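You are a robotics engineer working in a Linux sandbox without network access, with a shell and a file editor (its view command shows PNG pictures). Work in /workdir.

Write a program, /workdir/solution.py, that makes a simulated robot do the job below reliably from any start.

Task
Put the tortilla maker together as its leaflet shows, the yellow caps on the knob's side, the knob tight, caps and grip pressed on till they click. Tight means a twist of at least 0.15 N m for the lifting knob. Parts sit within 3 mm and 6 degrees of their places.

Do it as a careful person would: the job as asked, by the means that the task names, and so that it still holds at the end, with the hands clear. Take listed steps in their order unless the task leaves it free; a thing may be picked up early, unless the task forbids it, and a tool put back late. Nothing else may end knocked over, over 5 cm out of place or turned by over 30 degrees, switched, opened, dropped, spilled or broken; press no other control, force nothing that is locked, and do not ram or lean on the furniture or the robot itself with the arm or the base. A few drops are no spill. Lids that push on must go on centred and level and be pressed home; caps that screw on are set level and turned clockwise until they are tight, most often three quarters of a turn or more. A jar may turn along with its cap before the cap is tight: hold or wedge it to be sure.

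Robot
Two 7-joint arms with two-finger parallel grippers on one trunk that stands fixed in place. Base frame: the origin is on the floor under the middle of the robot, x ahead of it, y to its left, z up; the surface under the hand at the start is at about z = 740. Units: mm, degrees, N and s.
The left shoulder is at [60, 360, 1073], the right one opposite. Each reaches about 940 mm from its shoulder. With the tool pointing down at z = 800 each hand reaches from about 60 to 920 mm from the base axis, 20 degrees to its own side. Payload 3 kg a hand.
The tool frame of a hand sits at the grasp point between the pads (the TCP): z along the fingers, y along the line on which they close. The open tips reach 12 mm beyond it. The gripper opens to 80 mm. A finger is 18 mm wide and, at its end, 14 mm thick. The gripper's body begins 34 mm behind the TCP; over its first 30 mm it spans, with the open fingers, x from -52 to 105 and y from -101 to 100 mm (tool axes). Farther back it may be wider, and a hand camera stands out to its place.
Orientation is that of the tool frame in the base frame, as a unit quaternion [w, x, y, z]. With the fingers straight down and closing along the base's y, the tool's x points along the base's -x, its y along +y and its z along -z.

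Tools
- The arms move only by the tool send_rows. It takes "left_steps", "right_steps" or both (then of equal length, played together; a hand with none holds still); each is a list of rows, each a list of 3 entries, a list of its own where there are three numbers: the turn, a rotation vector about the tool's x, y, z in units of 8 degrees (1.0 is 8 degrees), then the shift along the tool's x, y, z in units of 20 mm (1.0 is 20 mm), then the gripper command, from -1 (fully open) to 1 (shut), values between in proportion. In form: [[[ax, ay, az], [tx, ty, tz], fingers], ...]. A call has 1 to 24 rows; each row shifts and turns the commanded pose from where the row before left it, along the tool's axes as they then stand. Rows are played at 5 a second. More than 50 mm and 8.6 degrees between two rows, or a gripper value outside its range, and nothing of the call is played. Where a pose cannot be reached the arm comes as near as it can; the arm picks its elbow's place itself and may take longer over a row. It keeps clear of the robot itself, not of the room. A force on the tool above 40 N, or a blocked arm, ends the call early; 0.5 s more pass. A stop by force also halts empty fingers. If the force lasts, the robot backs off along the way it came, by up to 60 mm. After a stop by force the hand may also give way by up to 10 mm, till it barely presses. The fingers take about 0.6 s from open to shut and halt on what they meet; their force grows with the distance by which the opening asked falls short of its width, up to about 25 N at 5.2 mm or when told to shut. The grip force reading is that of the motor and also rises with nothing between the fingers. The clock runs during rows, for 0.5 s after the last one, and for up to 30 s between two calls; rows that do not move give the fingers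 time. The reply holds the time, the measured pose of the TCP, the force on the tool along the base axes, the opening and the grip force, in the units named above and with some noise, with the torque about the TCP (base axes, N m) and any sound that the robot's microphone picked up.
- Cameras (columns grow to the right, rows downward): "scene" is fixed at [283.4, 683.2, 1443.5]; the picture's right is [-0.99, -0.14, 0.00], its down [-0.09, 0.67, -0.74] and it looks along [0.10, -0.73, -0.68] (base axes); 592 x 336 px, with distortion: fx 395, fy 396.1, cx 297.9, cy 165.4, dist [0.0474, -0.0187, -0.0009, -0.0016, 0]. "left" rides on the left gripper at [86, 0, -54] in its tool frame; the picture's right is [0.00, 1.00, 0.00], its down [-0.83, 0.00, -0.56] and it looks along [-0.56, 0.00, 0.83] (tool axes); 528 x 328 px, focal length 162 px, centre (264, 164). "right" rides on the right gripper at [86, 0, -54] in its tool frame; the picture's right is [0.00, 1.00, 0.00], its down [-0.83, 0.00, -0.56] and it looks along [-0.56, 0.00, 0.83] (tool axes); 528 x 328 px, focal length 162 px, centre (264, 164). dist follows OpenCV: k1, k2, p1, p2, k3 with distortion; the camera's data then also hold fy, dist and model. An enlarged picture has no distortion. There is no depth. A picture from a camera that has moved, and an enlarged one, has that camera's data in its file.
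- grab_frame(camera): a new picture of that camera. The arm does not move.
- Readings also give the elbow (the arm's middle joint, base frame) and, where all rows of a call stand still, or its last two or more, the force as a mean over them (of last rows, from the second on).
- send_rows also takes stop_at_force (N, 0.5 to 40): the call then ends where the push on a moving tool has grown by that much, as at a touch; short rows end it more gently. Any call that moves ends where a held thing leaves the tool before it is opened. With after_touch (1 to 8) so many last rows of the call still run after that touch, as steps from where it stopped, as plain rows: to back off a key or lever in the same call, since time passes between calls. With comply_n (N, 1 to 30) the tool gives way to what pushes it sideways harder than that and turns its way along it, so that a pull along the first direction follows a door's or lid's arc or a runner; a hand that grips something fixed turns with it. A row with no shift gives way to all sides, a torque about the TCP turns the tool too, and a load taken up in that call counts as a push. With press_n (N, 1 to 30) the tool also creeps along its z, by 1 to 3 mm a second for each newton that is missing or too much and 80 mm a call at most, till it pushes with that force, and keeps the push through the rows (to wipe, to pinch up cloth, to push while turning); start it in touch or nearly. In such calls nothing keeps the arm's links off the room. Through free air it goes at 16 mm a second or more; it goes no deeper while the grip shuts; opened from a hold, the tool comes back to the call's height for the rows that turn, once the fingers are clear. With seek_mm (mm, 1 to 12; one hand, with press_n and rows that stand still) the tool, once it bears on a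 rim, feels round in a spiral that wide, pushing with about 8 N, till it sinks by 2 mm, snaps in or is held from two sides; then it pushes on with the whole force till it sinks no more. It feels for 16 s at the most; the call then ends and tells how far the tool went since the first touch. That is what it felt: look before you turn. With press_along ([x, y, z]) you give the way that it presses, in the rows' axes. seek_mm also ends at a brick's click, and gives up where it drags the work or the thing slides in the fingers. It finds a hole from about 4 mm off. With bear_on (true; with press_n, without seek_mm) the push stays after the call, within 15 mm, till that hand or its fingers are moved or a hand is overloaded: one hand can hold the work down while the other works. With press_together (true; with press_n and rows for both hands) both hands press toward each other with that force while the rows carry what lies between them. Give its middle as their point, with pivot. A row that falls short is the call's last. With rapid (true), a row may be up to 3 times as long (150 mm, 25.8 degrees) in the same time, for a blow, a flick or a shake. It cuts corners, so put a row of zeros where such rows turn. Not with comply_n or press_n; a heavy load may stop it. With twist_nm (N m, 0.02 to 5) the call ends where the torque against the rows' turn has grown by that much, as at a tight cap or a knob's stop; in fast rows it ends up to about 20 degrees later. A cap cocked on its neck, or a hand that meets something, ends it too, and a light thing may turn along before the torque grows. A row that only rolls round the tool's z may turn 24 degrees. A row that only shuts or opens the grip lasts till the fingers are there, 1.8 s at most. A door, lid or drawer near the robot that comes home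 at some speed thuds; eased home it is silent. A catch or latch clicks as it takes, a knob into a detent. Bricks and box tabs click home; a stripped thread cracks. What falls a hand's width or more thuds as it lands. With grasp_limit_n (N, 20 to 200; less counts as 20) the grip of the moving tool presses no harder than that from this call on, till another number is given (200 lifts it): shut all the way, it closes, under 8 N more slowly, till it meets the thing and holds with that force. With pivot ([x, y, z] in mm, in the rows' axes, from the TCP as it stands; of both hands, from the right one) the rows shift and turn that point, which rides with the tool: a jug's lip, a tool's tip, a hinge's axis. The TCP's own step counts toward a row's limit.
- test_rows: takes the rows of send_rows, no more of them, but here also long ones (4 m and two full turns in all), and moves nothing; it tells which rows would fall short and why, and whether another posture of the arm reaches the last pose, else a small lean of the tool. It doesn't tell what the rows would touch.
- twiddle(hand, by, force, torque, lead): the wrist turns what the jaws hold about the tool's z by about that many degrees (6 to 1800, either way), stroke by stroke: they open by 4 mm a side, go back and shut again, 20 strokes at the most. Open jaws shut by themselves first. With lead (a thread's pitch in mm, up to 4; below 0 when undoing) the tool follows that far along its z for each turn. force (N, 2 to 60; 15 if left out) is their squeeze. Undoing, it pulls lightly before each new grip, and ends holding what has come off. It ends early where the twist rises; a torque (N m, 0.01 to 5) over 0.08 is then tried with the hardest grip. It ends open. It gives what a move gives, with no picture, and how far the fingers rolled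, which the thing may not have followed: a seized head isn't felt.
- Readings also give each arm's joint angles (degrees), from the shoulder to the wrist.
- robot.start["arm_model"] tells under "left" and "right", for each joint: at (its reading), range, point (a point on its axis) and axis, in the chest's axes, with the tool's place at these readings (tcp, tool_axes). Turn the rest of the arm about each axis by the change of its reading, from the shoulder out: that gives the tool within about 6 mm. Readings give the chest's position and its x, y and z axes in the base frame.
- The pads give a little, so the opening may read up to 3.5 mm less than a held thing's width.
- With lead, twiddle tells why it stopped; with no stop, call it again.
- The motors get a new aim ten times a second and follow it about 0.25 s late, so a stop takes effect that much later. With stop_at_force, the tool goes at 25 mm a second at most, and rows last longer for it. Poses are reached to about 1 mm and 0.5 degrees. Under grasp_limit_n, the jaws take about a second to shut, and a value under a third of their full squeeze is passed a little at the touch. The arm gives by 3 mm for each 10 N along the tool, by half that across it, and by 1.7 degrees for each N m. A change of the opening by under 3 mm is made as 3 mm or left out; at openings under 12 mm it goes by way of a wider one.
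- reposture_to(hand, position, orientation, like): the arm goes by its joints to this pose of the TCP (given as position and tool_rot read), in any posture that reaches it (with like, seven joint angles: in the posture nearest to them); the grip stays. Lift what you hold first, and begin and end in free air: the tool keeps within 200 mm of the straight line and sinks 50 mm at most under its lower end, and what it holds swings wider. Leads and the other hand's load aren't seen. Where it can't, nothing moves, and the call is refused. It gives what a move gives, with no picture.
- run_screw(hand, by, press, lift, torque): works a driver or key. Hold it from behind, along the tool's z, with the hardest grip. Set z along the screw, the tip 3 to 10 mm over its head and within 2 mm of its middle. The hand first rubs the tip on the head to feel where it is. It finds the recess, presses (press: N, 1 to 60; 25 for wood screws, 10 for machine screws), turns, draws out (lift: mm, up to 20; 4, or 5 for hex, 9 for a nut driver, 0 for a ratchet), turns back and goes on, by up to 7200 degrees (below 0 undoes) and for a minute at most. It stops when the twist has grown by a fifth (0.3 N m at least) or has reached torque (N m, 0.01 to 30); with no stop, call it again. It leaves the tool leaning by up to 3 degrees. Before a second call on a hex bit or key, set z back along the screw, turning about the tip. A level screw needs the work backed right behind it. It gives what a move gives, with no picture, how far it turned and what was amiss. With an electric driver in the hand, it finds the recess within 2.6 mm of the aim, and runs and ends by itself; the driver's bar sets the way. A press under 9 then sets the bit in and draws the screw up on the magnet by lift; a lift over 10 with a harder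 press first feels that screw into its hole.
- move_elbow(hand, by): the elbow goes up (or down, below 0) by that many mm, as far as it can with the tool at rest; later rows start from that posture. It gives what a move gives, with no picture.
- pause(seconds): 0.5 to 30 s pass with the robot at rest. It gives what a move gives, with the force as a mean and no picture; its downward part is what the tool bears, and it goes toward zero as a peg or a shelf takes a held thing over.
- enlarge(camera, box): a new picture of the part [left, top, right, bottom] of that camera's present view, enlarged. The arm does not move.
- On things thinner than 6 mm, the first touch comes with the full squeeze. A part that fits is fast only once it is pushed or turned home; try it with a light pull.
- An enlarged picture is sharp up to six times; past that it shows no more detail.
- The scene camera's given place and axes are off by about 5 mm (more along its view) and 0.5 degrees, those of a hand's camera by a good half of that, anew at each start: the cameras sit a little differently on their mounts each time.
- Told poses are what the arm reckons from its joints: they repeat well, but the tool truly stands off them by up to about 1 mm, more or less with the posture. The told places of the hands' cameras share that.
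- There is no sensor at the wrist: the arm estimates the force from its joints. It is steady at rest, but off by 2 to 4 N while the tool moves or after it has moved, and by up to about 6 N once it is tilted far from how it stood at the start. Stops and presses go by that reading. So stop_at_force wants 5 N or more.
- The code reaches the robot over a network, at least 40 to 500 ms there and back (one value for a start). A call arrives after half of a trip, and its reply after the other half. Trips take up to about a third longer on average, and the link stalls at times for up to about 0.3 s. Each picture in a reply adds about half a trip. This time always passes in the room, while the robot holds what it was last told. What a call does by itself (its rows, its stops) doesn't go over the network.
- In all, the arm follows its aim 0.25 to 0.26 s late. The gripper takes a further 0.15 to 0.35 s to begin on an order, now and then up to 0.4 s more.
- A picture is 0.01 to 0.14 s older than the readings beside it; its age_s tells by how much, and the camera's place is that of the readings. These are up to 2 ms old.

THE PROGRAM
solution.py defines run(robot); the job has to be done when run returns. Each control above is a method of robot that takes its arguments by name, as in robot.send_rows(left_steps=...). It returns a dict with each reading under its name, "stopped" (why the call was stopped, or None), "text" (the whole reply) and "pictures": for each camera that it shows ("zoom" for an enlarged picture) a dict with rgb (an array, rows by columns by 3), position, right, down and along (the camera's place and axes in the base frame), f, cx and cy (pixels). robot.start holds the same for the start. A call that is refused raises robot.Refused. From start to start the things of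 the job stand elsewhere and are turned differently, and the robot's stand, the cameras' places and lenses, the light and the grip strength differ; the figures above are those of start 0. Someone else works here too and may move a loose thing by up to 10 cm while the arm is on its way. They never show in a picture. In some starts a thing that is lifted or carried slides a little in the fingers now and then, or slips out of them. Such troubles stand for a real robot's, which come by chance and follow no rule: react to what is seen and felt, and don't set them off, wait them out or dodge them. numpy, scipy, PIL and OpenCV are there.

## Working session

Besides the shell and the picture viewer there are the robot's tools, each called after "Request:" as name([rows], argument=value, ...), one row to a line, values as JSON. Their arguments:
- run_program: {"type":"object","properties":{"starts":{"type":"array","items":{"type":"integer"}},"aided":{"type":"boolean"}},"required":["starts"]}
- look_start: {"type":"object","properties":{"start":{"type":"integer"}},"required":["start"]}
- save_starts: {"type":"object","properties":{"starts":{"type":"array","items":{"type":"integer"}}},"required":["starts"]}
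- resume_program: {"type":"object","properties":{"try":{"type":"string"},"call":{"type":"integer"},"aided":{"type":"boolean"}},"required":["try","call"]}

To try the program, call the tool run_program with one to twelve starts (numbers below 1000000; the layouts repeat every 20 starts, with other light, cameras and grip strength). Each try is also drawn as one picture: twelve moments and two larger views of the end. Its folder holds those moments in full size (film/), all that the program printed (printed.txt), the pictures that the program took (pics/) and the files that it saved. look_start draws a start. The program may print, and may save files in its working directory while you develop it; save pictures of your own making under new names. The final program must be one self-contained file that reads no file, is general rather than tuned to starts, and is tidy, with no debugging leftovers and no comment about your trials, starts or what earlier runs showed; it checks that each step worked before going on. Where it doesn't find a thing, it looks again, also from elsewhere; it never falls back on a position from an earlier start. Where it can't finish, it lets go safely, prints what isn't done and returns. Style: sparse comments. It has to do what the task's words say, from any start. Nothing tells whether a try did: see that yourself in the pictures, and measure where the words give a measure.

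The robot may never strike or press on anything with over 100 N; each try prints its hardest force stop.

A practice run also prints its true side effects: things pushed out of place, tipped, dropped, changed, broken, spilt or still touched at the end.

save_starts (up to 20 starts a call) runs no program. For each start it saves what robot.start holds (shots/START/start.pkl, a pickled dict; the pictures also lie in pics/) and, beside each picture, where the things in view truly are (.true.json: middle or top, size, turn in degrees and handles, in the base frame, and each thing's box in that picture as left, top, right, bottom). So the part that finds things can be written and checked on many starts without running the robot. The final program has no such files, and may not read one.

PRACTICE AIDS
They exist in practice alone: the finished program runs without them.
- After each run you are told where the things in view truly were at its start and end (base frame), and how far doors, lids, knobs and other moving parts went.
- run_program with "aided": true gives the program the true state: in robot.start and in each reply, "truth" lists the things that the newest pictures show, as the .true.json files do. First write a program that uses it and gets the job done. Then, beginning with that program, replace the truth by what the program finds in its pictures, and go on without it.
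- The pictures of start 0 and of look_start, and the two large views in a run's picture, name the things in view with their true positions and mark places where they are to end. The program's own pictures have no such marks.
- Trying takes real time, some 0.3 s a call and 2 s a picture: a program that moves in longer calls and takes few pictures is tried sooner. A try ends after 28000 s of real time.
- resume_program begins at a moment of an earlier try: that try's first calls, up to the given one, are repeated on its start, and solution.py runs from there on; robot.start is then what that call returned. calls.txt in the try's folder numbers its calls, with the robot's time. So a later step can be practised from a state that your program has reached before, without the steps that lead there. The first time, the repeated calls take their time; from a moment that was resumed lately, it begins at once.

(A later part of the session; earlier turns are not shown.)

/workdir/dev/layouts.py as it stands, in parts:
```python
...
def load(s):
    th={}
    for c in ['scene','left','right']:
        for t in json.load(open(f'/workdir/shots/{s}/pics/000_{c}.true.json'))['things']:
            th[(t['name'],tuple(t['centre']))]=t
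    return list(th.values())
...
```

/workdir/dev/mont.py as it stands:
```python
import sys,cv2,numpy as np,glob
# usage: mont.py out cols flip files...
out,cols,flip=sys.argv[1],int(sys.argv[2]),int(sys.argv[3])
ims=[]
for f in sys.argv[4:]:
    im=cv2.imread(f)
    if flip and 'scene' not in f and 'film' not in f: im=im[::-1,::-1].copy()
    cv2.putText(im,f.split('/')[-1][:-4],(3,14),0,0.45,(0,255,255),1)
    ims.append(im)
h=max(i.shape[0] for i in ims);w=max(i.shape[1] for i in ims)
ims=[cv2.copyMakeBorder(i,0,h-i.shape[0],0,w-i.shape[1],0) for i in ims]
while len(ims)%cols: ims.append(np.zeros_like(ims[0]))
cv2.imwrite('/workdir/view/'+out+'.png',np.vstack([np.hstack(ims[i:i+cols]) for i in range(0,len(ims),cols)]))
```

Request:
run_program(starts=[0,4,13], aided=true)

```text
start 0: the program ran to its end; ended at 141 s after 162 calls; force stops 0; side effects: none; picture: runs/006_start0/film.png
truly, at the start (base frame, mm): tortilla maker base middle [455.0, -65.0, 752.0], turned -90.0 degrees; press liner middle [485.0, -307.0, 751.0], turned 86.0 degrees; short press post middle [302.0, 307.0, 773.0], turned 173.0 degrees; short press post middle [275.0, -84.0, 773.0], turned 129.0 degrees; tall press post middle [257.0, 96.0, 785.0], turned -10.0 degrees; tall press post middle [672.0, 70.0, 785.0], turned -20.0 degrees; pressing plate middle [496.0, 143.0, 762.0], turned -90.0 degrees; press lever middle [542.0, 279.0, 751.0], turned -100.0 degrees; hinge pin middle [283.0, -242.0, 755.0], turned -4.0 degrees; hinge pin middle [323.0, -245.0, 755.0], turned -4.0 degrees; lifting knob middle [332.0, -429.0, 754.0], turned 81.0 degrees; pin cap middle [274.0, -332.0, 755.0], turned -5.0 degrees; pin cap middle [314.0, -335.0, 755.0],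 turned -5.0 degrees; lever grip middle [361.0, -287.0, 759.0], turned -5.0 degrees; pin rest middle [322.0, -284.0, 747.0], turned -95.0 degrees; post holder middle [330.0, 147.0, 750.0], turned -90.0 degrees
truly, at the end (base frame, mm): tortilla maker base middle [455.0, -65.0, 752.0], turned -90.0 degrees; press liner middle [485.0, -307.0, 751.0], turned 86.0 degrees; short press post middle [302.0, 307.0, 773.0], turned 173.0 degrees; short press post middle [275.0, -84.0, 773.0], turned 129.0 degrees; tall press post middle [257.0, 96.0, 785.0], turned -10.0 degrees; tall press post middle [672.0, 70.0, 785.0], turned -20.0 degrees; pressing plate middle [496.0, 143.0, 762.0], turned -90.0 degrees; press lever middle [542.0, 279.0, 751.0], turned -100.0 degrees; hinge pin middle [283.0, -242.0, 755.0], turned -4.0 degrees; hinge pin middle [323.0, -245.0, 755.0], turned -4.0 degrees; lifting knob middle [332.0, -429.0, 754.0], turned 81.0 degrees; pin cap middle [274.0, -332.0, 755.0], turned -5.0 degrees; pin cap middle [314.0, -335.0, 755.0], turned -5.0 degrees; lever grip middle [361.0, -287.0, 759.0], turned -5.0 degrees; pin rest middle [322.0, -284.0, 747.0], turned -95.0 degrees; red tape gun middle [455.0, 517.0, 769.0], turned 5.0 degrees
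ht [496.5 -89.  969.4] err [ 0.3  0.5 -0.1] [-0.03 -0.01 -0.23] t 68.6 [16.0, 0.6, 17.7, 135.4, -14.2, 40.4, -105.9]
move right [466.4 -63.  974.6] err [-0.9  0.6  0.2] [-0.21  0.09 -0.29] t 72.8 [18.6, -5.4, 17.9, 146.3, -20.2, 22.1, -135.9]
move right [ 397.3 -164.9  940.6] err [ 0.6 -0.  -1.2] [ 0.24 -0.48  0.2 ] t 79.3 [12.3, -17.9, 19.5, 161.8, 23.4, 27.8, -48.5]
move right [ 450. -330. 1050.] err [-0.1 -0.4 -0.1] [0.11 0.23 0.  ] t 84.2 [-13.9, -27.3, 17.5, 148.3, 9.2, 58.5, -3.1]
move left [ 520.  330. 1000.] err [-0.1 -0.3 -0.3] [0.21 0.04 0.15] t 85.5 [14.0, 1.6, -10.8, 125.0, 1.6, 73.5, 2.3]
grip 86.7 [520.1, 329.8, 999.9] [-0.173, 0.001, 0.985, -0.002] [-0.2, -1.6, -3.5] 79.9 0.0 [14.0, 1.6, -10.8, 125.0, 1.6, 73.4, 2.3]
grip 88.6 [520.1, 329.8, 999.9] [-0.173, 0.001, 0.985, -0.002] [-0.3, -1.7, -3.5] 52.0 0.0 [14.0, 1.6, -10.8, 125.0, 1.6, 73.4, 2.3]
grip 90.5 [520.1, 329.8, 999.9] [-0.173, 0.001, 0.985, -0.002] [-0.4, -1.7, -3.3] 24.1 0.1 [14.0, 1.6, -10.8, 125.0, 1.6, 73.4, 2.3]
grip 92.5 [520.1, 329.8, 999.9] [-0.173, 0.001, 0.985, -0.002] [-0.2, -1.5, -3.5] 0.0 19.7 [14.0, 1.6, -10.8, 125.0, 1.6, 73.4, 2.3]
grip 94.8 [520.1, 329.8, 999.9] [-0.173, 0.001, 0.985, -0.002] [-0.3, -1.6, -3.5] 79.9 0.1 [14.0, 1.6, -10.8, 125.0, 1.6, 73.4, 2.3]
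move left [494.7 -65.  971.1] err [-1.6 -1.1 -1.8] [-0.51  0.19  0.09] t 97.8 [33.9, 33.3, 5.1, 85.2, 17.4, 89.5, 34.2]
move left [372.1 -65.  957.9] err [-0.4 -0.6  0.8] [ 0.23 -0.11 -0.34] t 101.8 [47.1, 5.2, 6.8, 130.2, -0.8, 44.5, 54.8]
move left [ 424.2 -101.7  969.4] err [-0.1 -0.1 -0.2] [ 0.04  0.27 -0.14] t 106.2 [45.7, 12.9, 4.0, 118.2, 12.4, 47.9, 91.4]
move left [432.1 -45.8 972.8] err [ 0.1  0.4 -0.4] [-0.4   0.07  0.07] t 111.8 [37.0, 15.1, 10.7, 111.6, -1.3, 68.5, 8.2]
move left [455.  -90.2 973.4] err [-4.2  8.3  0.5] [ 3.73 -2.83 -8.58] t 116.2 [43.0, 27.6, 11.9, 93.0, -17.8, 85.0, -20.3]
move left [455.   50.3 940.6] err [ 0.  -0.  -0.1] [-0.33 -0.22 -0.05] t 120.4 [24.8, 1.4, 12.2, 140.3, 14.3, 32.7, -64.6]
move left [496.5 -41.  969.4] err [-0.3 -0.6  0.4] [0.35 0.2  0.12] t 125.0 [29.7, 13.8, 15.7, 117.4, -18.4, 48.3, -93.1]
move left [466.4 -67.  974.6] err [ 0.5  0.1 -0.7] [-0.01 -0.    0.13] t 129.2 [28.6, 9.1, 19.0, 127.4, -29.7, 31.1, -119.3]
move left [397.3  34.9 940.6] err [ 1.1  0.8 -0.6] [ 0.37 -0.15  0.  ] t 135.7 [27.8, -4.6, 16.2, 148.9, 10.1, 26.2, -24.7]
move left [ 450.  330. 1050.] err [-1.6  0.7 -0.1] [ 0.34  0.   -0.34] t 140.5 [3.6, -26.4, 0.6, 148.8, 0.6, 57.6, 4.1]

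start 4: the program ran to its end; ended at 142 s after 162 calls; force stops 0; side effects: none; picture: runs/006_start4/film.png
truly, at the start (base frame, mm): tortilla maker base middle [537.0, -55.0, 752.0], turned -91.0 degrees; press liner middle [606.0, -281.0, 751.0], turned 0.0 degrees; short press post middle [377.0, -66.0, 773.0], turned 67.0 degrees; short press post middle [341.0, 308.0, 773.0], turned 114.0 degrees; tall press post middle [364.0, -18.0, 785.0], turned 12.0 degrees; tall press post middle [609.0, 403.0, 785.0], turned -69.0 degrees; pressing plate middle [540.0, 142.0, 762.0], turned -94.0 degrees; press lever middle [614.0, 280.0, 751.0], turned -82.0 degrees; hinge pin middle [382.0, -294.0, 755.0], turned -13.0 degrees; hinge pin middle [421.0, -304.0, 755.0], turned -13.0 degrees; lifting knob middle [614.0, -420.0, 754.0], turned 85.0 degrees; pin cap middle [359.0, -382.0, 755.0], turned -14.0 degrees; pin cap middle [398.0, -392.0, 755.0], turned -14.0 degrees; lever grip middle [452.0, -351.0, 759.0], turned -14.0 degrees; post holder middle [380.0, 147.0, 750.0], turned -90.0 degrees; pin rest middle [413.0, -342.0, 747.0], turned -104.0 degrees
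truly, at the end (base frame, mm): tortilla maker base middle [537.0, -55.0, 752.0], turned -91.0 degrees; press liner middle [606.0, -281.0, 751.0], turned 0.0 degrees; short press post middle [377.0, -66.0, 773.0], turned 67.0 degrees; short press post middle [341.0, 308.0, 773.0], turned 114.0 degrees; tall press post middle [364.0, -18.0, 785.0], turned 12.0 degrees; tall press post middle [609.0, 403.0, 785.0], turned -69.0 degrees; pressing plate middle [540.0, 142.0, 762.0], turned -94.0 degrees; press lever middle [614.0, 280.0, 751.0], turned -82.0 degrees; hinge pin middle [382.0, -294.0, 755.0], turned -13.0 degrees; hinge pin middle [421.0, -304.0, 755.0], turned -13.0 degrees; lifting knob middle [614.0, -420.0, 754.0], turned 85.0 degrees; pin cap middle [359.0, -382.0, 755.0], turned -14.0 degrees; pin cap middle [398.0, -392.0, 755.0], turned -14.0 degrees; lever grip middle [452.0, -351.0, 759.0], turned -14.0 degrees; pin rest middle [413.0, -342.0, 747.0], turned -104.0 degrees; red tape gun middle [505.0, 517.0, 769.0], turned 5.0 degrees
5, 13.7, 36.9, -80.5]
move right [578.5 -79.  969.4] err [ 0.4  0.1 -0.8] [-0.09 -0.23 -0.23] t 69.2 [7.5, 13.1, 23.3, 120.0, -19.4, 44.8, -106.7]
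move right [548.4 -53.  974.6] err [-0.3 -0.7  0.6] [-0.2   0.22 -0.41] t 73.5 [4.9, 6.6, 27.2, 132.3, -25.4, 25.1, -137.3]
move right [ 479.3 -154.9  940.6] err [ 0.8  0.6 -0.5] [ 0.27 -0.06  0.26] t 80.0 [4.1, -4.6, 21.8, 148.1, 15.2, 28.5, -46.7]
move right [ 450. -330. 1050.] err [ 0.1 -1.3  0.1] [-0.23  0.11  0.34] t 84.7 [-12.8, -27.2, 16.3, 148.3, 8.9, 58.4, -2.6]
move left [ 520.  330. 1000.] err [0.4 0.7 0.2] [-0.13  0.28  0.09] t 85.9 [9.9, 1.9, -6.7, 124.5, 1.3, 73.9, 2.5]
grip 87.1 [520.2, 330.5, 1000.1] [-0.175, 0.001, 0.985, 0.002] [0.7, -1.6, 0.5] 80.0 0.1 [9.9, 1.7, -6.7, 124.7, 1.2, 73.7, 2.6]
grip 89.2 [520.2, 330.5, 1000.1] [-0.175, 0.001, 0.985, 0.002] [0.8, -1.5, 0.5] 52.0 0.1 [9.9, 1.7, -6.7, 124.7, 1.2, 73.7, 2.6]
grip 91.3 [520.2, 330.5, 1000.1] [-0.175, 0.001, 0.985, 0.002] [0.8, -1.5, 0.5] 24.0 0.1 [9.9, 1.7, -6.7, 124.7, 1.2, 73.7, 2.6]
grip 93.3 [520.2, 330.5, 1000.1] [-0.175, 0.001, 0.985, 0.002] [0.8, -1.5, 0.6] 0.0 26.2 [9.9, 1.7, -6.7, 124.7, 1.2, 73.7, 2.6]
grip 95.5 [520.2, 330.5, 1000.2] [-0.175, 0.001, 0.985, 0.002] [0.8, -1.5, 0.5] 80.0 0.0 [9.9, 1.7, -6.7, 124.7, 1.2, 73.7, 2.6]
move left [576.7 -55.  971.1] err [-1.1  0.   1.9] [-0.14 -0.17  0.08] t 98.6 [28.0, 47.4, 8.3, 61.2, 12.7, 99.9, 34.2]
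move left [454.1 -55.  957.9] err [ 0.3 -0.2  0.3] [ 0.46  0.   -0.34] t 102.8 [39.5, 12.0, 7.1, 120.8, -1.6, 47.0, 47.8]
move left [506.2 -91.7 969.4] err [ 0.5 -0.5  0.6] [-0.21 -0.34  0.09] t 107.3 [40.2, 20.8, 3.3, 106.0, 10.6, 53.3, 86.8]
move left [514.1 -35.8 972.8] err [-0.2  0.4  0.2] [ 0.08 -0.24  0.24] t 112.8 [32.5, 23.6, 9.7, 98.8, -3.5, 72.7, 3.1]
move left [537.  -80.2 973.4] err [-0.4  0.2 -1. ] [-0.04  0.16  0.16] t 117.7 [39.8, 38.5, 12.6, 76.4, -26.1, 90.9, -33.4]
move left [537.   60.3 940.6] err [-0.1 -0.5  0.2] [ 0.01 -0.39  0.16] t 122.0 [11.2, 11.2, 19.6, 127.4, 8.7, 37.1, -66.7]
move left [578.5 -31.  969.4] err [-0.4 -0.1 -0.2] [-0.06 -0.03  0.08] t 126.7 [19.4, 23.2, 21.6, 105.1, -22.8, 51.9, -97.0]
move left [548.4 -57.  974.6] err [0.5 0.3 0.3] [0.1  0.46 0.4 ] t 131.0 [16.3, 17.7, 26.1, 116.9, -33.7, 33.5, -124.0]
move left [479.3  44.9 940.6] err [-0.  -0.3 -0.1] [ 0.12 -0.13  0.12] t 137.5 [17.1, 4.0, 19.3, 138.2, 5.8, 29.0, -28.7]
move left [ 450.  330. 1050.] err [-1.   0.2  0.7] [ 0.    0.   -0.23] t 142.4 [-2.5, -26.5, 6.6, 148.6, 3.5, 57.9, 1.7]

start 13: the program ran to its end; ended at 155 s after 162 calls; force stops 0; side effects: none; picture: runs/006_start13/film.png
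truly, at the start (base frame, mm): tortilla maker base middle [570.0, -109.0, 752.0], turned -86.0 degrees; press liner middle [672.0, -357.0, 751.0], turned -173.0 degrees; short press post middle [396.0, -201.0, 773.0], turned 90.0 degrees; short press post middle [363.0, 20.0, 773.0], turned 53.0 degrees; tall press post middle [370.0, 88.0, 785.0], turned 15.0 degrees; tall press post middle [454.0, 257.0, 785.0], turned 114.0 degrees; pressing plate middle [643.0, 108.0, 762.0], turned -90.0 degrees; press lever middle [635.0, 269.0, 751.0], turned -102.0 degrees; hinge pin middle [420.0, -311.0, 755.0], turned 4.0 degrees; hinge pin middle [460.0, -308.0, 755.0], turned 4.0 degrees; lifting knob middle [472.0, -515.0, 754.0], turned 169.0 degrees; pin cap middle [425.0, -401.0, 755.0], turned 4.0 degrees; pin cap middle [465.0, -399.0, 755.0], turned 4.0 degrees; lever grip middle [503.0, -344.0, 759.0], turned 4.0 degrees; post holder middle [430.0, 97.0, 750.0], turned -90.0 degrees; pin rest middle [464.0, -347.0, 747.0], turned -86.0 degrees
truly, at the end (base frame, mm): tortilla maker base middle [570.0, -109.0, 752.0], turned -86.0 degrees; press liner middle [672.0, -357.0, 751.0], turned -173.0 degrees; short press post middle [396.0, -201.0, 773.0], turned 90.0 degrees; short press post middle [363.0, 20.0, 773.0], turned 53.0 degrees; tall press post middle [370.0, 88.0, 785.0], turned 15.0 degrees; tall press post middle [454.0, 257.0, 785.0], turned 114.0 degrees; pressing plate middle [643.0, 108.0, 762.0], turned -90.0 degrees; press lever middle [635.0, 269.0, 751.0], turned -102.0 degrees; hinge pin middle [420.0, -311.0, 755.0], turned 4.0 degrees; hinge pin middle [460.0, -308.0, 755.0], turned 4.0 degrees; lifting knob middle [472.0, -515.0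, 754.0], turned 169.0 degrees; pin cap middle [425.0, -401.0, 755.0], turned 4.0 degrees; pin cap middle [465.0, -399.0, 755.0], turned 4.0 degrees; lever grip middle [503.0, -344.0, 759.0], turned 4.0 degrees; pin rest middle [464.0, -347.0, 747.0], turned -86.0 degrees; red tape gun middle [555.0, 467.0, 769.0], turned 5.0 degrees
5 -133.   969.4] err [0.1 0.3 0.6] [-0.42 -0.14 -0.26] t 72.1 [3.2, 13.6, 21.5, 119.1, -19.1, 44.2, -113.0]
move right [ 581.4 -107.   974.6] err [ 0.6  0.1 -0.5] [0.19 0.02 0.13] t 76.9 [-0.9, 7.1, 26.4, 132.5, -20.7, 23.0, -147.3]
move right [ 512.3 -208.9  940.6] err [-0.1  0.1 -0.2] [-0.1  -0.14  0.13] t 83.7 [-1.6, -2.8, 19.4, 145.6, 15.5, 30.6, -55.0]
move right [ 450. -330. 1050.] err [0.3 0.3 0.3] [-0.11  0.    0.34] t 88.6 [-14.4, -27.5, 18.0, 148.3, 9.7, 58.3, -3.1]
move left [ 520.  330. 1000.] err [0.4 0.1 0.1] [0.21 0.04 0.15] t 90.2 [15.5, 1.7, -12.4, 124.8, 1.6, 73.5, 2.2]
grip 91.5 [520.2, 330.1, 1000.2] [-0.174, 0.001, 0.985, -0.002] [0.8, -0.1, 0.3] 80.0 0.0 [15.5, 1.6, -12.4, 124.9, 1.6, 73.5, 2.3]
grip 93.7 [520.2, 330.1, 1000.1] [-0.174, 0.001, 0.985, -0.002] [0.8, -0.1, 0.3] 52.0 0.0 [15.5, 1.6, -12.4, 124.9, 1.6, 73.5, 2.3]
grip 96.0 [520.2, 330.1, 1000.1] [-0.174, 0.001, 0.985, -0.002] [0.8, -0.1, 0.4] 24.1 0.2 [15.5, 1.6, -12.4, 124.9, 1.6, 73.5, 2.3]
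grip 98.3 [520.2, 330.1, 1000.1] [-0.174, 0.001, 0.985, -0.002] [0.8, -0.2, 0.4] 0.0 30.0 [15.5, 1.6, -12.4, 124.9, 1.6, 73.5, 2.3]
grip 100.7 [520.2, 330.1, 1000.1] [-0.174, 0.001, 0.985, -0.002] [0.9, -0.2, 0.4] 80.0 0.1 [15.5, 1.6, -12.4, 124.9, 1.6, 73.5, 2.3]
move left [ 609.7 -109.   971.1] err [-8.6 28.8 -0.3] [-0.25 -1.23  0.04] t 104.5 [32.2, 63.2, 3.1, 32.8, 15.9, 111.1, 36.3]
move left [ 487.1 -109.   957.9] err [0.4 0.3 0.5] [-0.11  0.23  0.23] t 109.2 [52.6, 21.7, -5.4, 106.2, 2.6, 52.3, 45.7]
move left [ 539.2 -145.7  969.4] err [0.1 0.2 0.2] [ 0.03 -0.25 -0.25] t 114.1 [51.6, 31.5, -8.9, 89.6, 16.8, 59.6, 85.7]
move left [547.1 -89.8 972.8] err [-0.4  0.3  0.1] [ 0.21 -0.03 -0.11] t 119.9 [40.4, 34.9, 2.7, 80.5, -0.6, 79.5, 3.2]
move left [ 570.  -134.2  973.4] err [-4.6  9.2 -0.8] [ 3.89 -3.12 -9.8 ] t 126.8 [21.1, 75.0, 81.3, 46.1, -81.1, 119.9, -14.9]
move left [570.    6.3 940.6] err [-0.3 -0.7  0.4] [-0.09  0.34 -0.07] t 132.0 [-35.0, 82.9, 93.0, 109.2, -79.7, 81.1, -15.6]
move left [611.5 -85.  969.4] err [ 0.4  0.8 -0.1] [ 0.01 -0.26 -0.03] t 137.8 [-9.7, 75.2, 88.9, 84.0, -84.6, 92.9, -76.1]
move left [ 581.4 -111.   974.6] err [-0.8 -0.1 -0.7] [-0.13  0.12  0.23] t 142.4 [-15.2, 74.5, 89.5, 98.3, -94.0, 81.5, -105.7]
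move left [512.3  -9.1 940.6] err [0.6 0.3 0.5] [-0.11 -0.02 -0.27] t 149.1 [-36.7, 81.3, 93.6, 119.8, -84.8, 79.7, 23.8]
move left [ 450.  330. 1050.] err [-0.3  0.4 -0.2] [ 0.34 -0.23  0.23] t 154.5 [-91.2, 81.8, 117.4, 142.3, -63.0, 99.2, 55.2]
```

```bash
cd /workdir; head -37 runs/006_start0/printed.txt | cut -c1-700; F=(runs/006_start0/pics/*zoom.png); python3 dev/mont.py a 3 1 ${F[@]:0:3} ${F[@]:6:6}
```

```text
move left [ 450.  300. 1050.] err [0.  0.3 0. ] [ 0.23 -0.11  0.  ] t 1.8 [15.2, -25.8, -6.3, 148.1, -3.0, 57.5, 11.1]
0 1.8 [488.8, -312.8, 992.5] [0.0, -0.002, 1.0, 0.0] [-1.5, 0.6, 0.4] 79.9 0.1 [1.7, -13.7, 4.7, 146.3, 1.5, 47.3, 5.0]
mv 3.7 [488.4, -193.6, 992.3] [0.0, -0.001, 1.0, 0.0] [0.3, 0.5, 0.5] 79.9 0.1 [7.8, -9.1, 13.4, 141.3, 2.8, 47.6, 19.0]
zero 5.2 [488.6, -192.5, 992.4] [0.0, -0.002, 1.0, 0.0] [0.8, -0.4, -0.3] 79.9 0.0 [7.8, -9.1, 13.5, 141.3, 2.8, 47.6, 19.1]
zero 6.0 [488.6, -192.5, 992.3] [0.0, -0.002, 1.0, 0.0] [0.9, -0.6, -0.3] 79.9 0.1 [7.8, -9.0, 13.5, 141.3, 2.8, 47.6, 19.1]
zero 6.8 [488.6, -192.5, 992.4] [0.0, -0.002, 1.0, 0.0] [0.6, -0.5, -0.5] 79.9 0.1 [7.8, -9.1, 13.5, 141.3, 2.8, 47.6, 19.1]
mv 7.5 [469.0, -192.7, 992.0] [0.0, -0.002, 1.0, 0.0] [-0.9, 1.3, -0.7] 79.9 0.1 [8.5, -12.3, 13.8, 144.7, 3.9, 47.3, 19.2]
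pause 8.6 [468.9, -192.7, 992.3] [0.0, -0.002, 1.0, 0.0] [-1.3, 1.1, 0.1] 79.9 0.1 [8.5, -12.2, 13.7, 144.6, 3.9, 47.4, 19.2]
pause 9.7 [468.8, -192.7, 992.3] [0.0, -0.002, 1.0, 0.0] [-1.4, 1.2, 0.0] 79.9 0.0 [8.5, -12.2, 13.7, 144.6, 3.9, 47.4, 19.2]
pause 10.8 [468.8, -192.7, 992.3] [0.0, -0.002, 1.0, 0.0] [-1.2, 1.1, 0.1] 79.9 0.0 [8.5, -12.2, 13.7, 144.6, 3.9, 47.4, 19.2]
0.2 11.6 [468.8, -192.7, 992.3] [0.0, -0.002, 1.0, 0.0] [-1.3, 1.0, 0.0] 79.9 0.0 [8.5, -12.2, 13.7, 144.6, 3.9, 47.4, 19.2]
0.2 12.3 [468.9, -192.7, 992.3] [0.0, -0.002, 1.0, 0.0] [-1.3, 1.1, -0.1] 79.9 0.0 [8.5, -12.2, 13.7, 144.6, 3.9, 47.4, 19.2]
0.2 13.1 [468.4, -191.5, 992.5] [0.0, -0.002, 1.0, 0.0] [-2.1, -0.3, 0.8] 79.9 0.0 [8.6, -12.2, 13.8, 144.5, 3.9, 47.4, 19.3]
0.2 13.9 [468.4, -191.6, 992.4] [0.0, -0.002, 1.0, 0.0] [-2.1, -0.2, 0.7] 79.9 0.0 [8.6, -12.2, 13.8, 144.5, 3.9, 47.4, 19.3]
0.2 14.7 [468.4, -191.5, 992.5] [0.0, -0.002, 1.0, 0.0] [-2.2, -0.3, 0.7] 79.9 0.1 [8.6, -12.2, 13.8, 144.5, 3.9, 47.4, 19.3]
pause 15.8 [468.4, -191.5, 992.5] [0.0, -0.002, 1.0, 0.0] [-2.2, -0.3, 0.7] 79.9 0.0 [8.6, -12.2, 13.8, 144.5, 3.9, 47.4, 19.3]
pause 16.9 [468.4, -191.5, 992.5] [0.0, -0.002, 1.0, 0.0] [-2.2, -0.4, 0.7] 79.9 0.0 [8.6, -12.2, 13.8, 144.5, 3.9, 47.4, 19.3]
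pause 17.9 [468.4, -191.5, 992.5] [0.0, -0.002, 1.0, 0.0] [-2.0, -0.4, 0.7] 79.9 0.0 [8.6, -12.2, 13.8, 144.5, 3.9, 47.4, 19.3]
-0.2 18.7 [468.4, -191.5, 992.5] [0.0, -0.002, 1.0, 0.0] [-2.2, -0.2, 0.6] 79.9 0.1 [8.6, -12.2, 13.8, 144.5, 3.9, 47.4, 19.3]
-0.2 19.5 [468.4, -191.6, 992.5] [0.0, -0.002, 1.0, 0.0] [-2.1, -0.3, 0.6] 79.9 0.0 [8.6, -12.2, 13.8, 144.5, 3.9, 47.4, 19.3]
-0.2 20.2 [468.4, -191.5, 992.5] [0.0, -0.002, 1.0, 0.0] [-2.2, -0.2, 0.8] 79.9 0.0 [8.6, -12.2, 13.8, 144.5, 3.9, 47.4, 19.3]
-0.2 21.0 [468.7, -192.8, 992.4] [0.0, -0.002, 1.0, 0.0] [-2.3, 0.4, -0.2] 79.9 0.0 [8.5, -12.2, 13.7, 144.6, 3.9, 47.4, 19.2]
-0.2 21.8 [468.7, -192.7, 992.5] [0.0, -0.002, 1.0, 0.0] [-2.1, 0.4, 0.0] 79.9 0.1 [8.5, -12.2, 13.7, 144.6, 3.9, 47.4, 19.2]
pause 23.4 [468.7, -192.8, 992.5] [0.0, -0.002, 1.0, 0.0] [-2.1, 0.5, 0.0] 79.9 0.0 [8.5, -12.2, 13.7, 144.6, 3.9, 47.4, 19.2]
pause 25.0 [468.7, -192.8, 992.5] [0.0, -0.002, 1.0, 0.0] [-2.2, 0.4, -0.1] 79.9 0.0 [8.5, -12.2, 13.7, 144.6, 3.9, 47.4, 19.2]
pause 26.6 [468.7, -192.8, 992.4] [0.0, -0.002, 1.0, 0.0] [-2.2, 0.4, -0.1] 79.9 0.0 [8.5, -12.2, 13.7, 144.6, 3.9, 47.4, 19.2]
{'stopped': None, 'text': 'right hand would fall short: row 2, 3 (row 2: the arm is stretched; short by 31.0 mm and 0.0 degrees; no clear posture reaches the last pose from here)', 'right hand would fall short': 'row 2, 3 (row 2: the arm is stretched; short by 31.0 mm and 0.0 degrees; no clear posture reaches the last pose from here)', 'pictures': {}}
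{'stopped': None, 'text': 'right hand would fall short: row 4, 5 (row 4: joint 2, 7 at its end (1 is at the shoulder); short by 1.0 mm and 10.0 degrees; another posture of the arm reaches the last pose)', 'right hand would fall short': 'row 4, 5 (row 4: joint 2, 7 at its end (1 is at the shoulder); short by 1.0 mm and 10.0 degrees; another posture of the arm reaches the last pose)', 'pictures': {}}
{'stopped': None, 'text': 'every row is in reach', 'every row is in reach': '', 'pictures': {}}
move right [ 520. -330. 1000.] err [-0.6 -0.7  0.3] [-0.21  0.15 -0.15] t 28.2 [0.0, 1.5, 3.1, 124.9, 1.2, 73.6, 2.6]
grip 29.4 [519.6, -330.3, 1000.0] [-0.175, 0.0, 0.985, -0.002] [-0.6, 2.0, 0.7] 79.9 0.1 [0.1, 1.6, 3.2, 124.9, 0.9, 73.6, 2.9]
grip 31.1 [519.6, -330.3, 1000.0] [-0.175, 0.0, 0.985, -0.002] [-0.8, 1.8, 0.6] 52.0 0.1 [0.1, 1.6, 3.2, 124.9, 1.0, 73.6, 2.9]
grip 33.0 [519.6, -330.3, 1000.0] [-0.175, 0.0, 0.985, -0.002] [-0.8, 2.0, 0.8] 24.1 0.2 [0.1, 1.6, 3.2, 124.9, 1.0, 73.6, 2.9]
grip 34.9 [519.6, -330.3, 1000.0] [-0.175, 0.0, 0.985, -0.002] [-0.6, 2.1, 0.6] 0.0 19.2 [0.1, 1.6, 3.2, 124.9, 1.0, 73.6, 2.9]
grip 37.1 [519.6, -330.3, 1000.0] [-0.175, 0.0, 0.985, -0.002] [-0.8, 2.0, 0.7] 79.6 0.1 [0.1, 1.6, 3.2, 124.9, 1.0, 73.6, 2.9]
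move right [494.7 -65.  971.1] err [ 1.2 -0.5  1.9] [-0.36 -0.06  0.01] t 40.2 [14.5, 20.8, 15.2, 104.8, 11.3, 84.9, 26.3]
move right [372.1 -65.  957.9] err [ 0.1  1.1 -0.8] [0.23 0.   0.11] t 44.9 [21.5, -10.6, 22.4, 148.5, 5.8, 41.6, 39.3]
```

View /workdir/view/a.png

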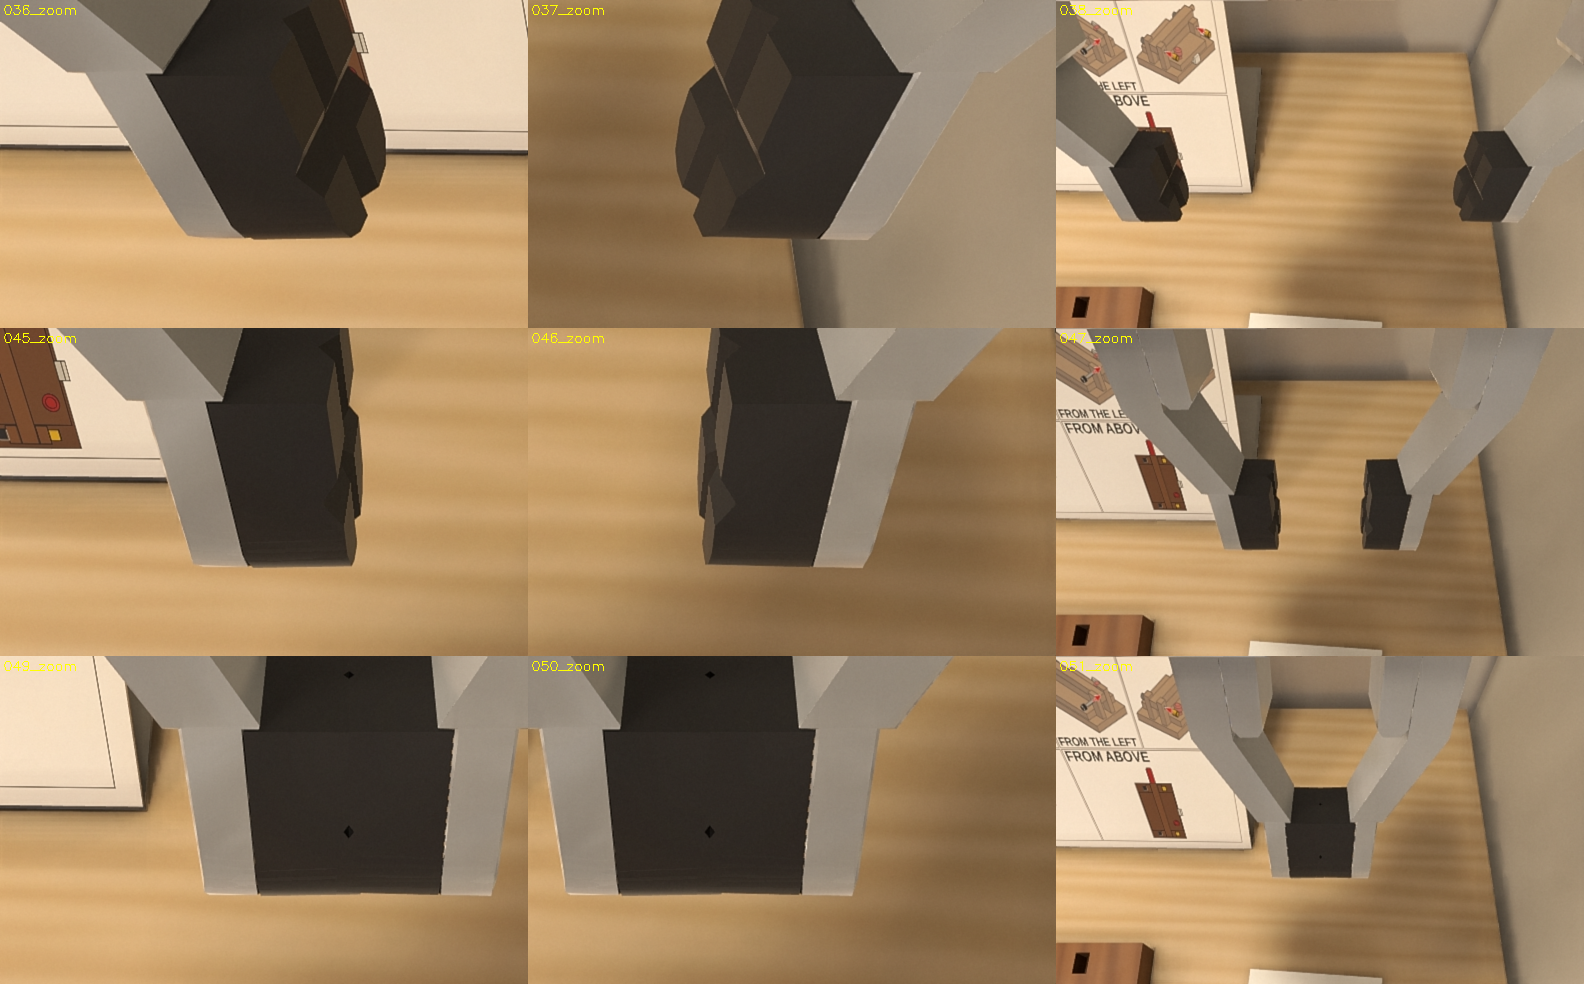

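```bash
cd /workdir
cat > dev/t1.py <<'E'
import sys; sys.path.insert(0,'dev')
from lib0 import *
np.set_printoptions(precision=2,suppress=True,linewidth=200)
N=np.array([[0,1,0],[-0.8264,0,-0.563],[-0.563,0,0.8264]]).T
for s in range(8):
    d=pickle.load(open(f'shots/{s}/start.pkl','rb'))
    for h in ('left','right'):
        p=np.array(d[h+'_position']);R=np.array(d['arm_model'][h]['tool_axes']).T; c=d['pictures'][h]
        Rc=np.stack([c['right'],c['down'],c['along']],1)
        g=c['rgb'].max(2)[190:290]; m=(g<70)
        out=[]
        for sl in (slice(140,220),slice(310,390)):
            n,l,st,ce=cv2.connectedComponentsWithStats(m[:,sl].astype(np.uint8)); k=1+np.argmax(st[1:,4]); out+= [ce[k][0]+sl.start,ce[k][1]+190]
        print(s,h,R.T@(c['position']-p),Rot.from_matrix(N.T@R.T@Rc).as_rotvec(degrees=True),c['f'],c['cx'],c['cy'],c.get('dist'),c['rgb'].shape,np.array(out))
E
python3 dev/t1.py
```

```text
0 left [ 87.22   0.85 -55.17] [-0.03 -0.07 -0.06] 161.9 264.0 164.0 None (328, 528, 3) [188.77 226.07 340.47 226.64]
0 right [ 85.72   1.18 -54.66] [-0.03 -0.06 -0.05] 161.9 264.0 164.0 None (328, 528, 3) [178.61 238.93 347.53 238.61]
1 left [ 87.12   0.6  -55.17] [ 0.09 -0.07  0.01] 161.9 264.0 164.0 None (328, 528, 3) [189.51 229.48 336.89 230.03]
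1 right [ 85.62   0.94 -54.47] [ 0.05 -0.05 -0.01] 161.9 264.0 164.0 None (328, 528, 3) [186.77 225.34 333.07 225.53]
2 left [ 87.61   0.62 -55.18] [-0.02  0.02  0.06] 161.9 264.0 164.0 None (328, 528, 3) [189.76 236.84 345.62 236.93]
2 right [ 85.92   1.2  -54.52] [-0.03  0.01  0.06] 161.9 264.0 164.0 None (328, 528, 3) [183.19 227.59 336.67 227.6 ]
3 left [ 87.37   0.2  -55.24] [ 0.    0.03 -0.04] 161.9 264.0 164.0 None (328, 528, 3) [188.07 236.48 346.12 236.1 ]
3 right [ 85.85   1.21 -54.41] [-0.    0.03 -0.04] 161.9 264.0 164.0 None (328, 528, 3) [184.49 229.94 340.32 231.39]
4 left [ 87.12   0.55 -55.27] [0.07 0.08 0.02] 161.9 264.0 164.0 None (328, 528, 3) [185.91 228.44 339.15 234.01]
4 right [ 85.54   1.07 -54.49] [0.07 0.07 0.01] 161.9 264.0 164.0 None (328, 528, 3) [184.23 233.46 341.78 233.67]
5 left [ 87.1    0.55 -54.99] [0.16 0.04 0.07] 161.9 264.0 164.0 None (328, 528, 3) [182.43 233.37 343.57 233.96]
5 right [ 86.03   1.06 -54.35] [0.17 0.04 0.08] 161.9 264.0 164.0 None (328, 528, 3) [190.53 235.19 337.43 235.29]
6 left [ 87.55   0.51 -55.38] [-0.06 -0.04  0.05] 161.9 264.0 164.0 None (328, 528, 3) [186.02 232.59 341.29 232.72]
6 right [ 85.66   1.32 -54.57] [-0.07 -0.03  0.03] 161.9 264.0 164.0 None (328, 528, 3) [187.8  230.66 341.4  230.55]
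7 left [ 87.08   0.47 -55.33] [ 0.06  0.02 -0.  ] 161.9 264.0 164.0 None (328, 528, 3) [186.48 231.17 339.69 233.4 ]
7 right [ 85.68   1.14 -54.83] [ 0.06  0.05 -0.  ] 161.9 264.0 164.0 None (328, 528, 3) [185.44 236.19 341.14 235.3 ]
```

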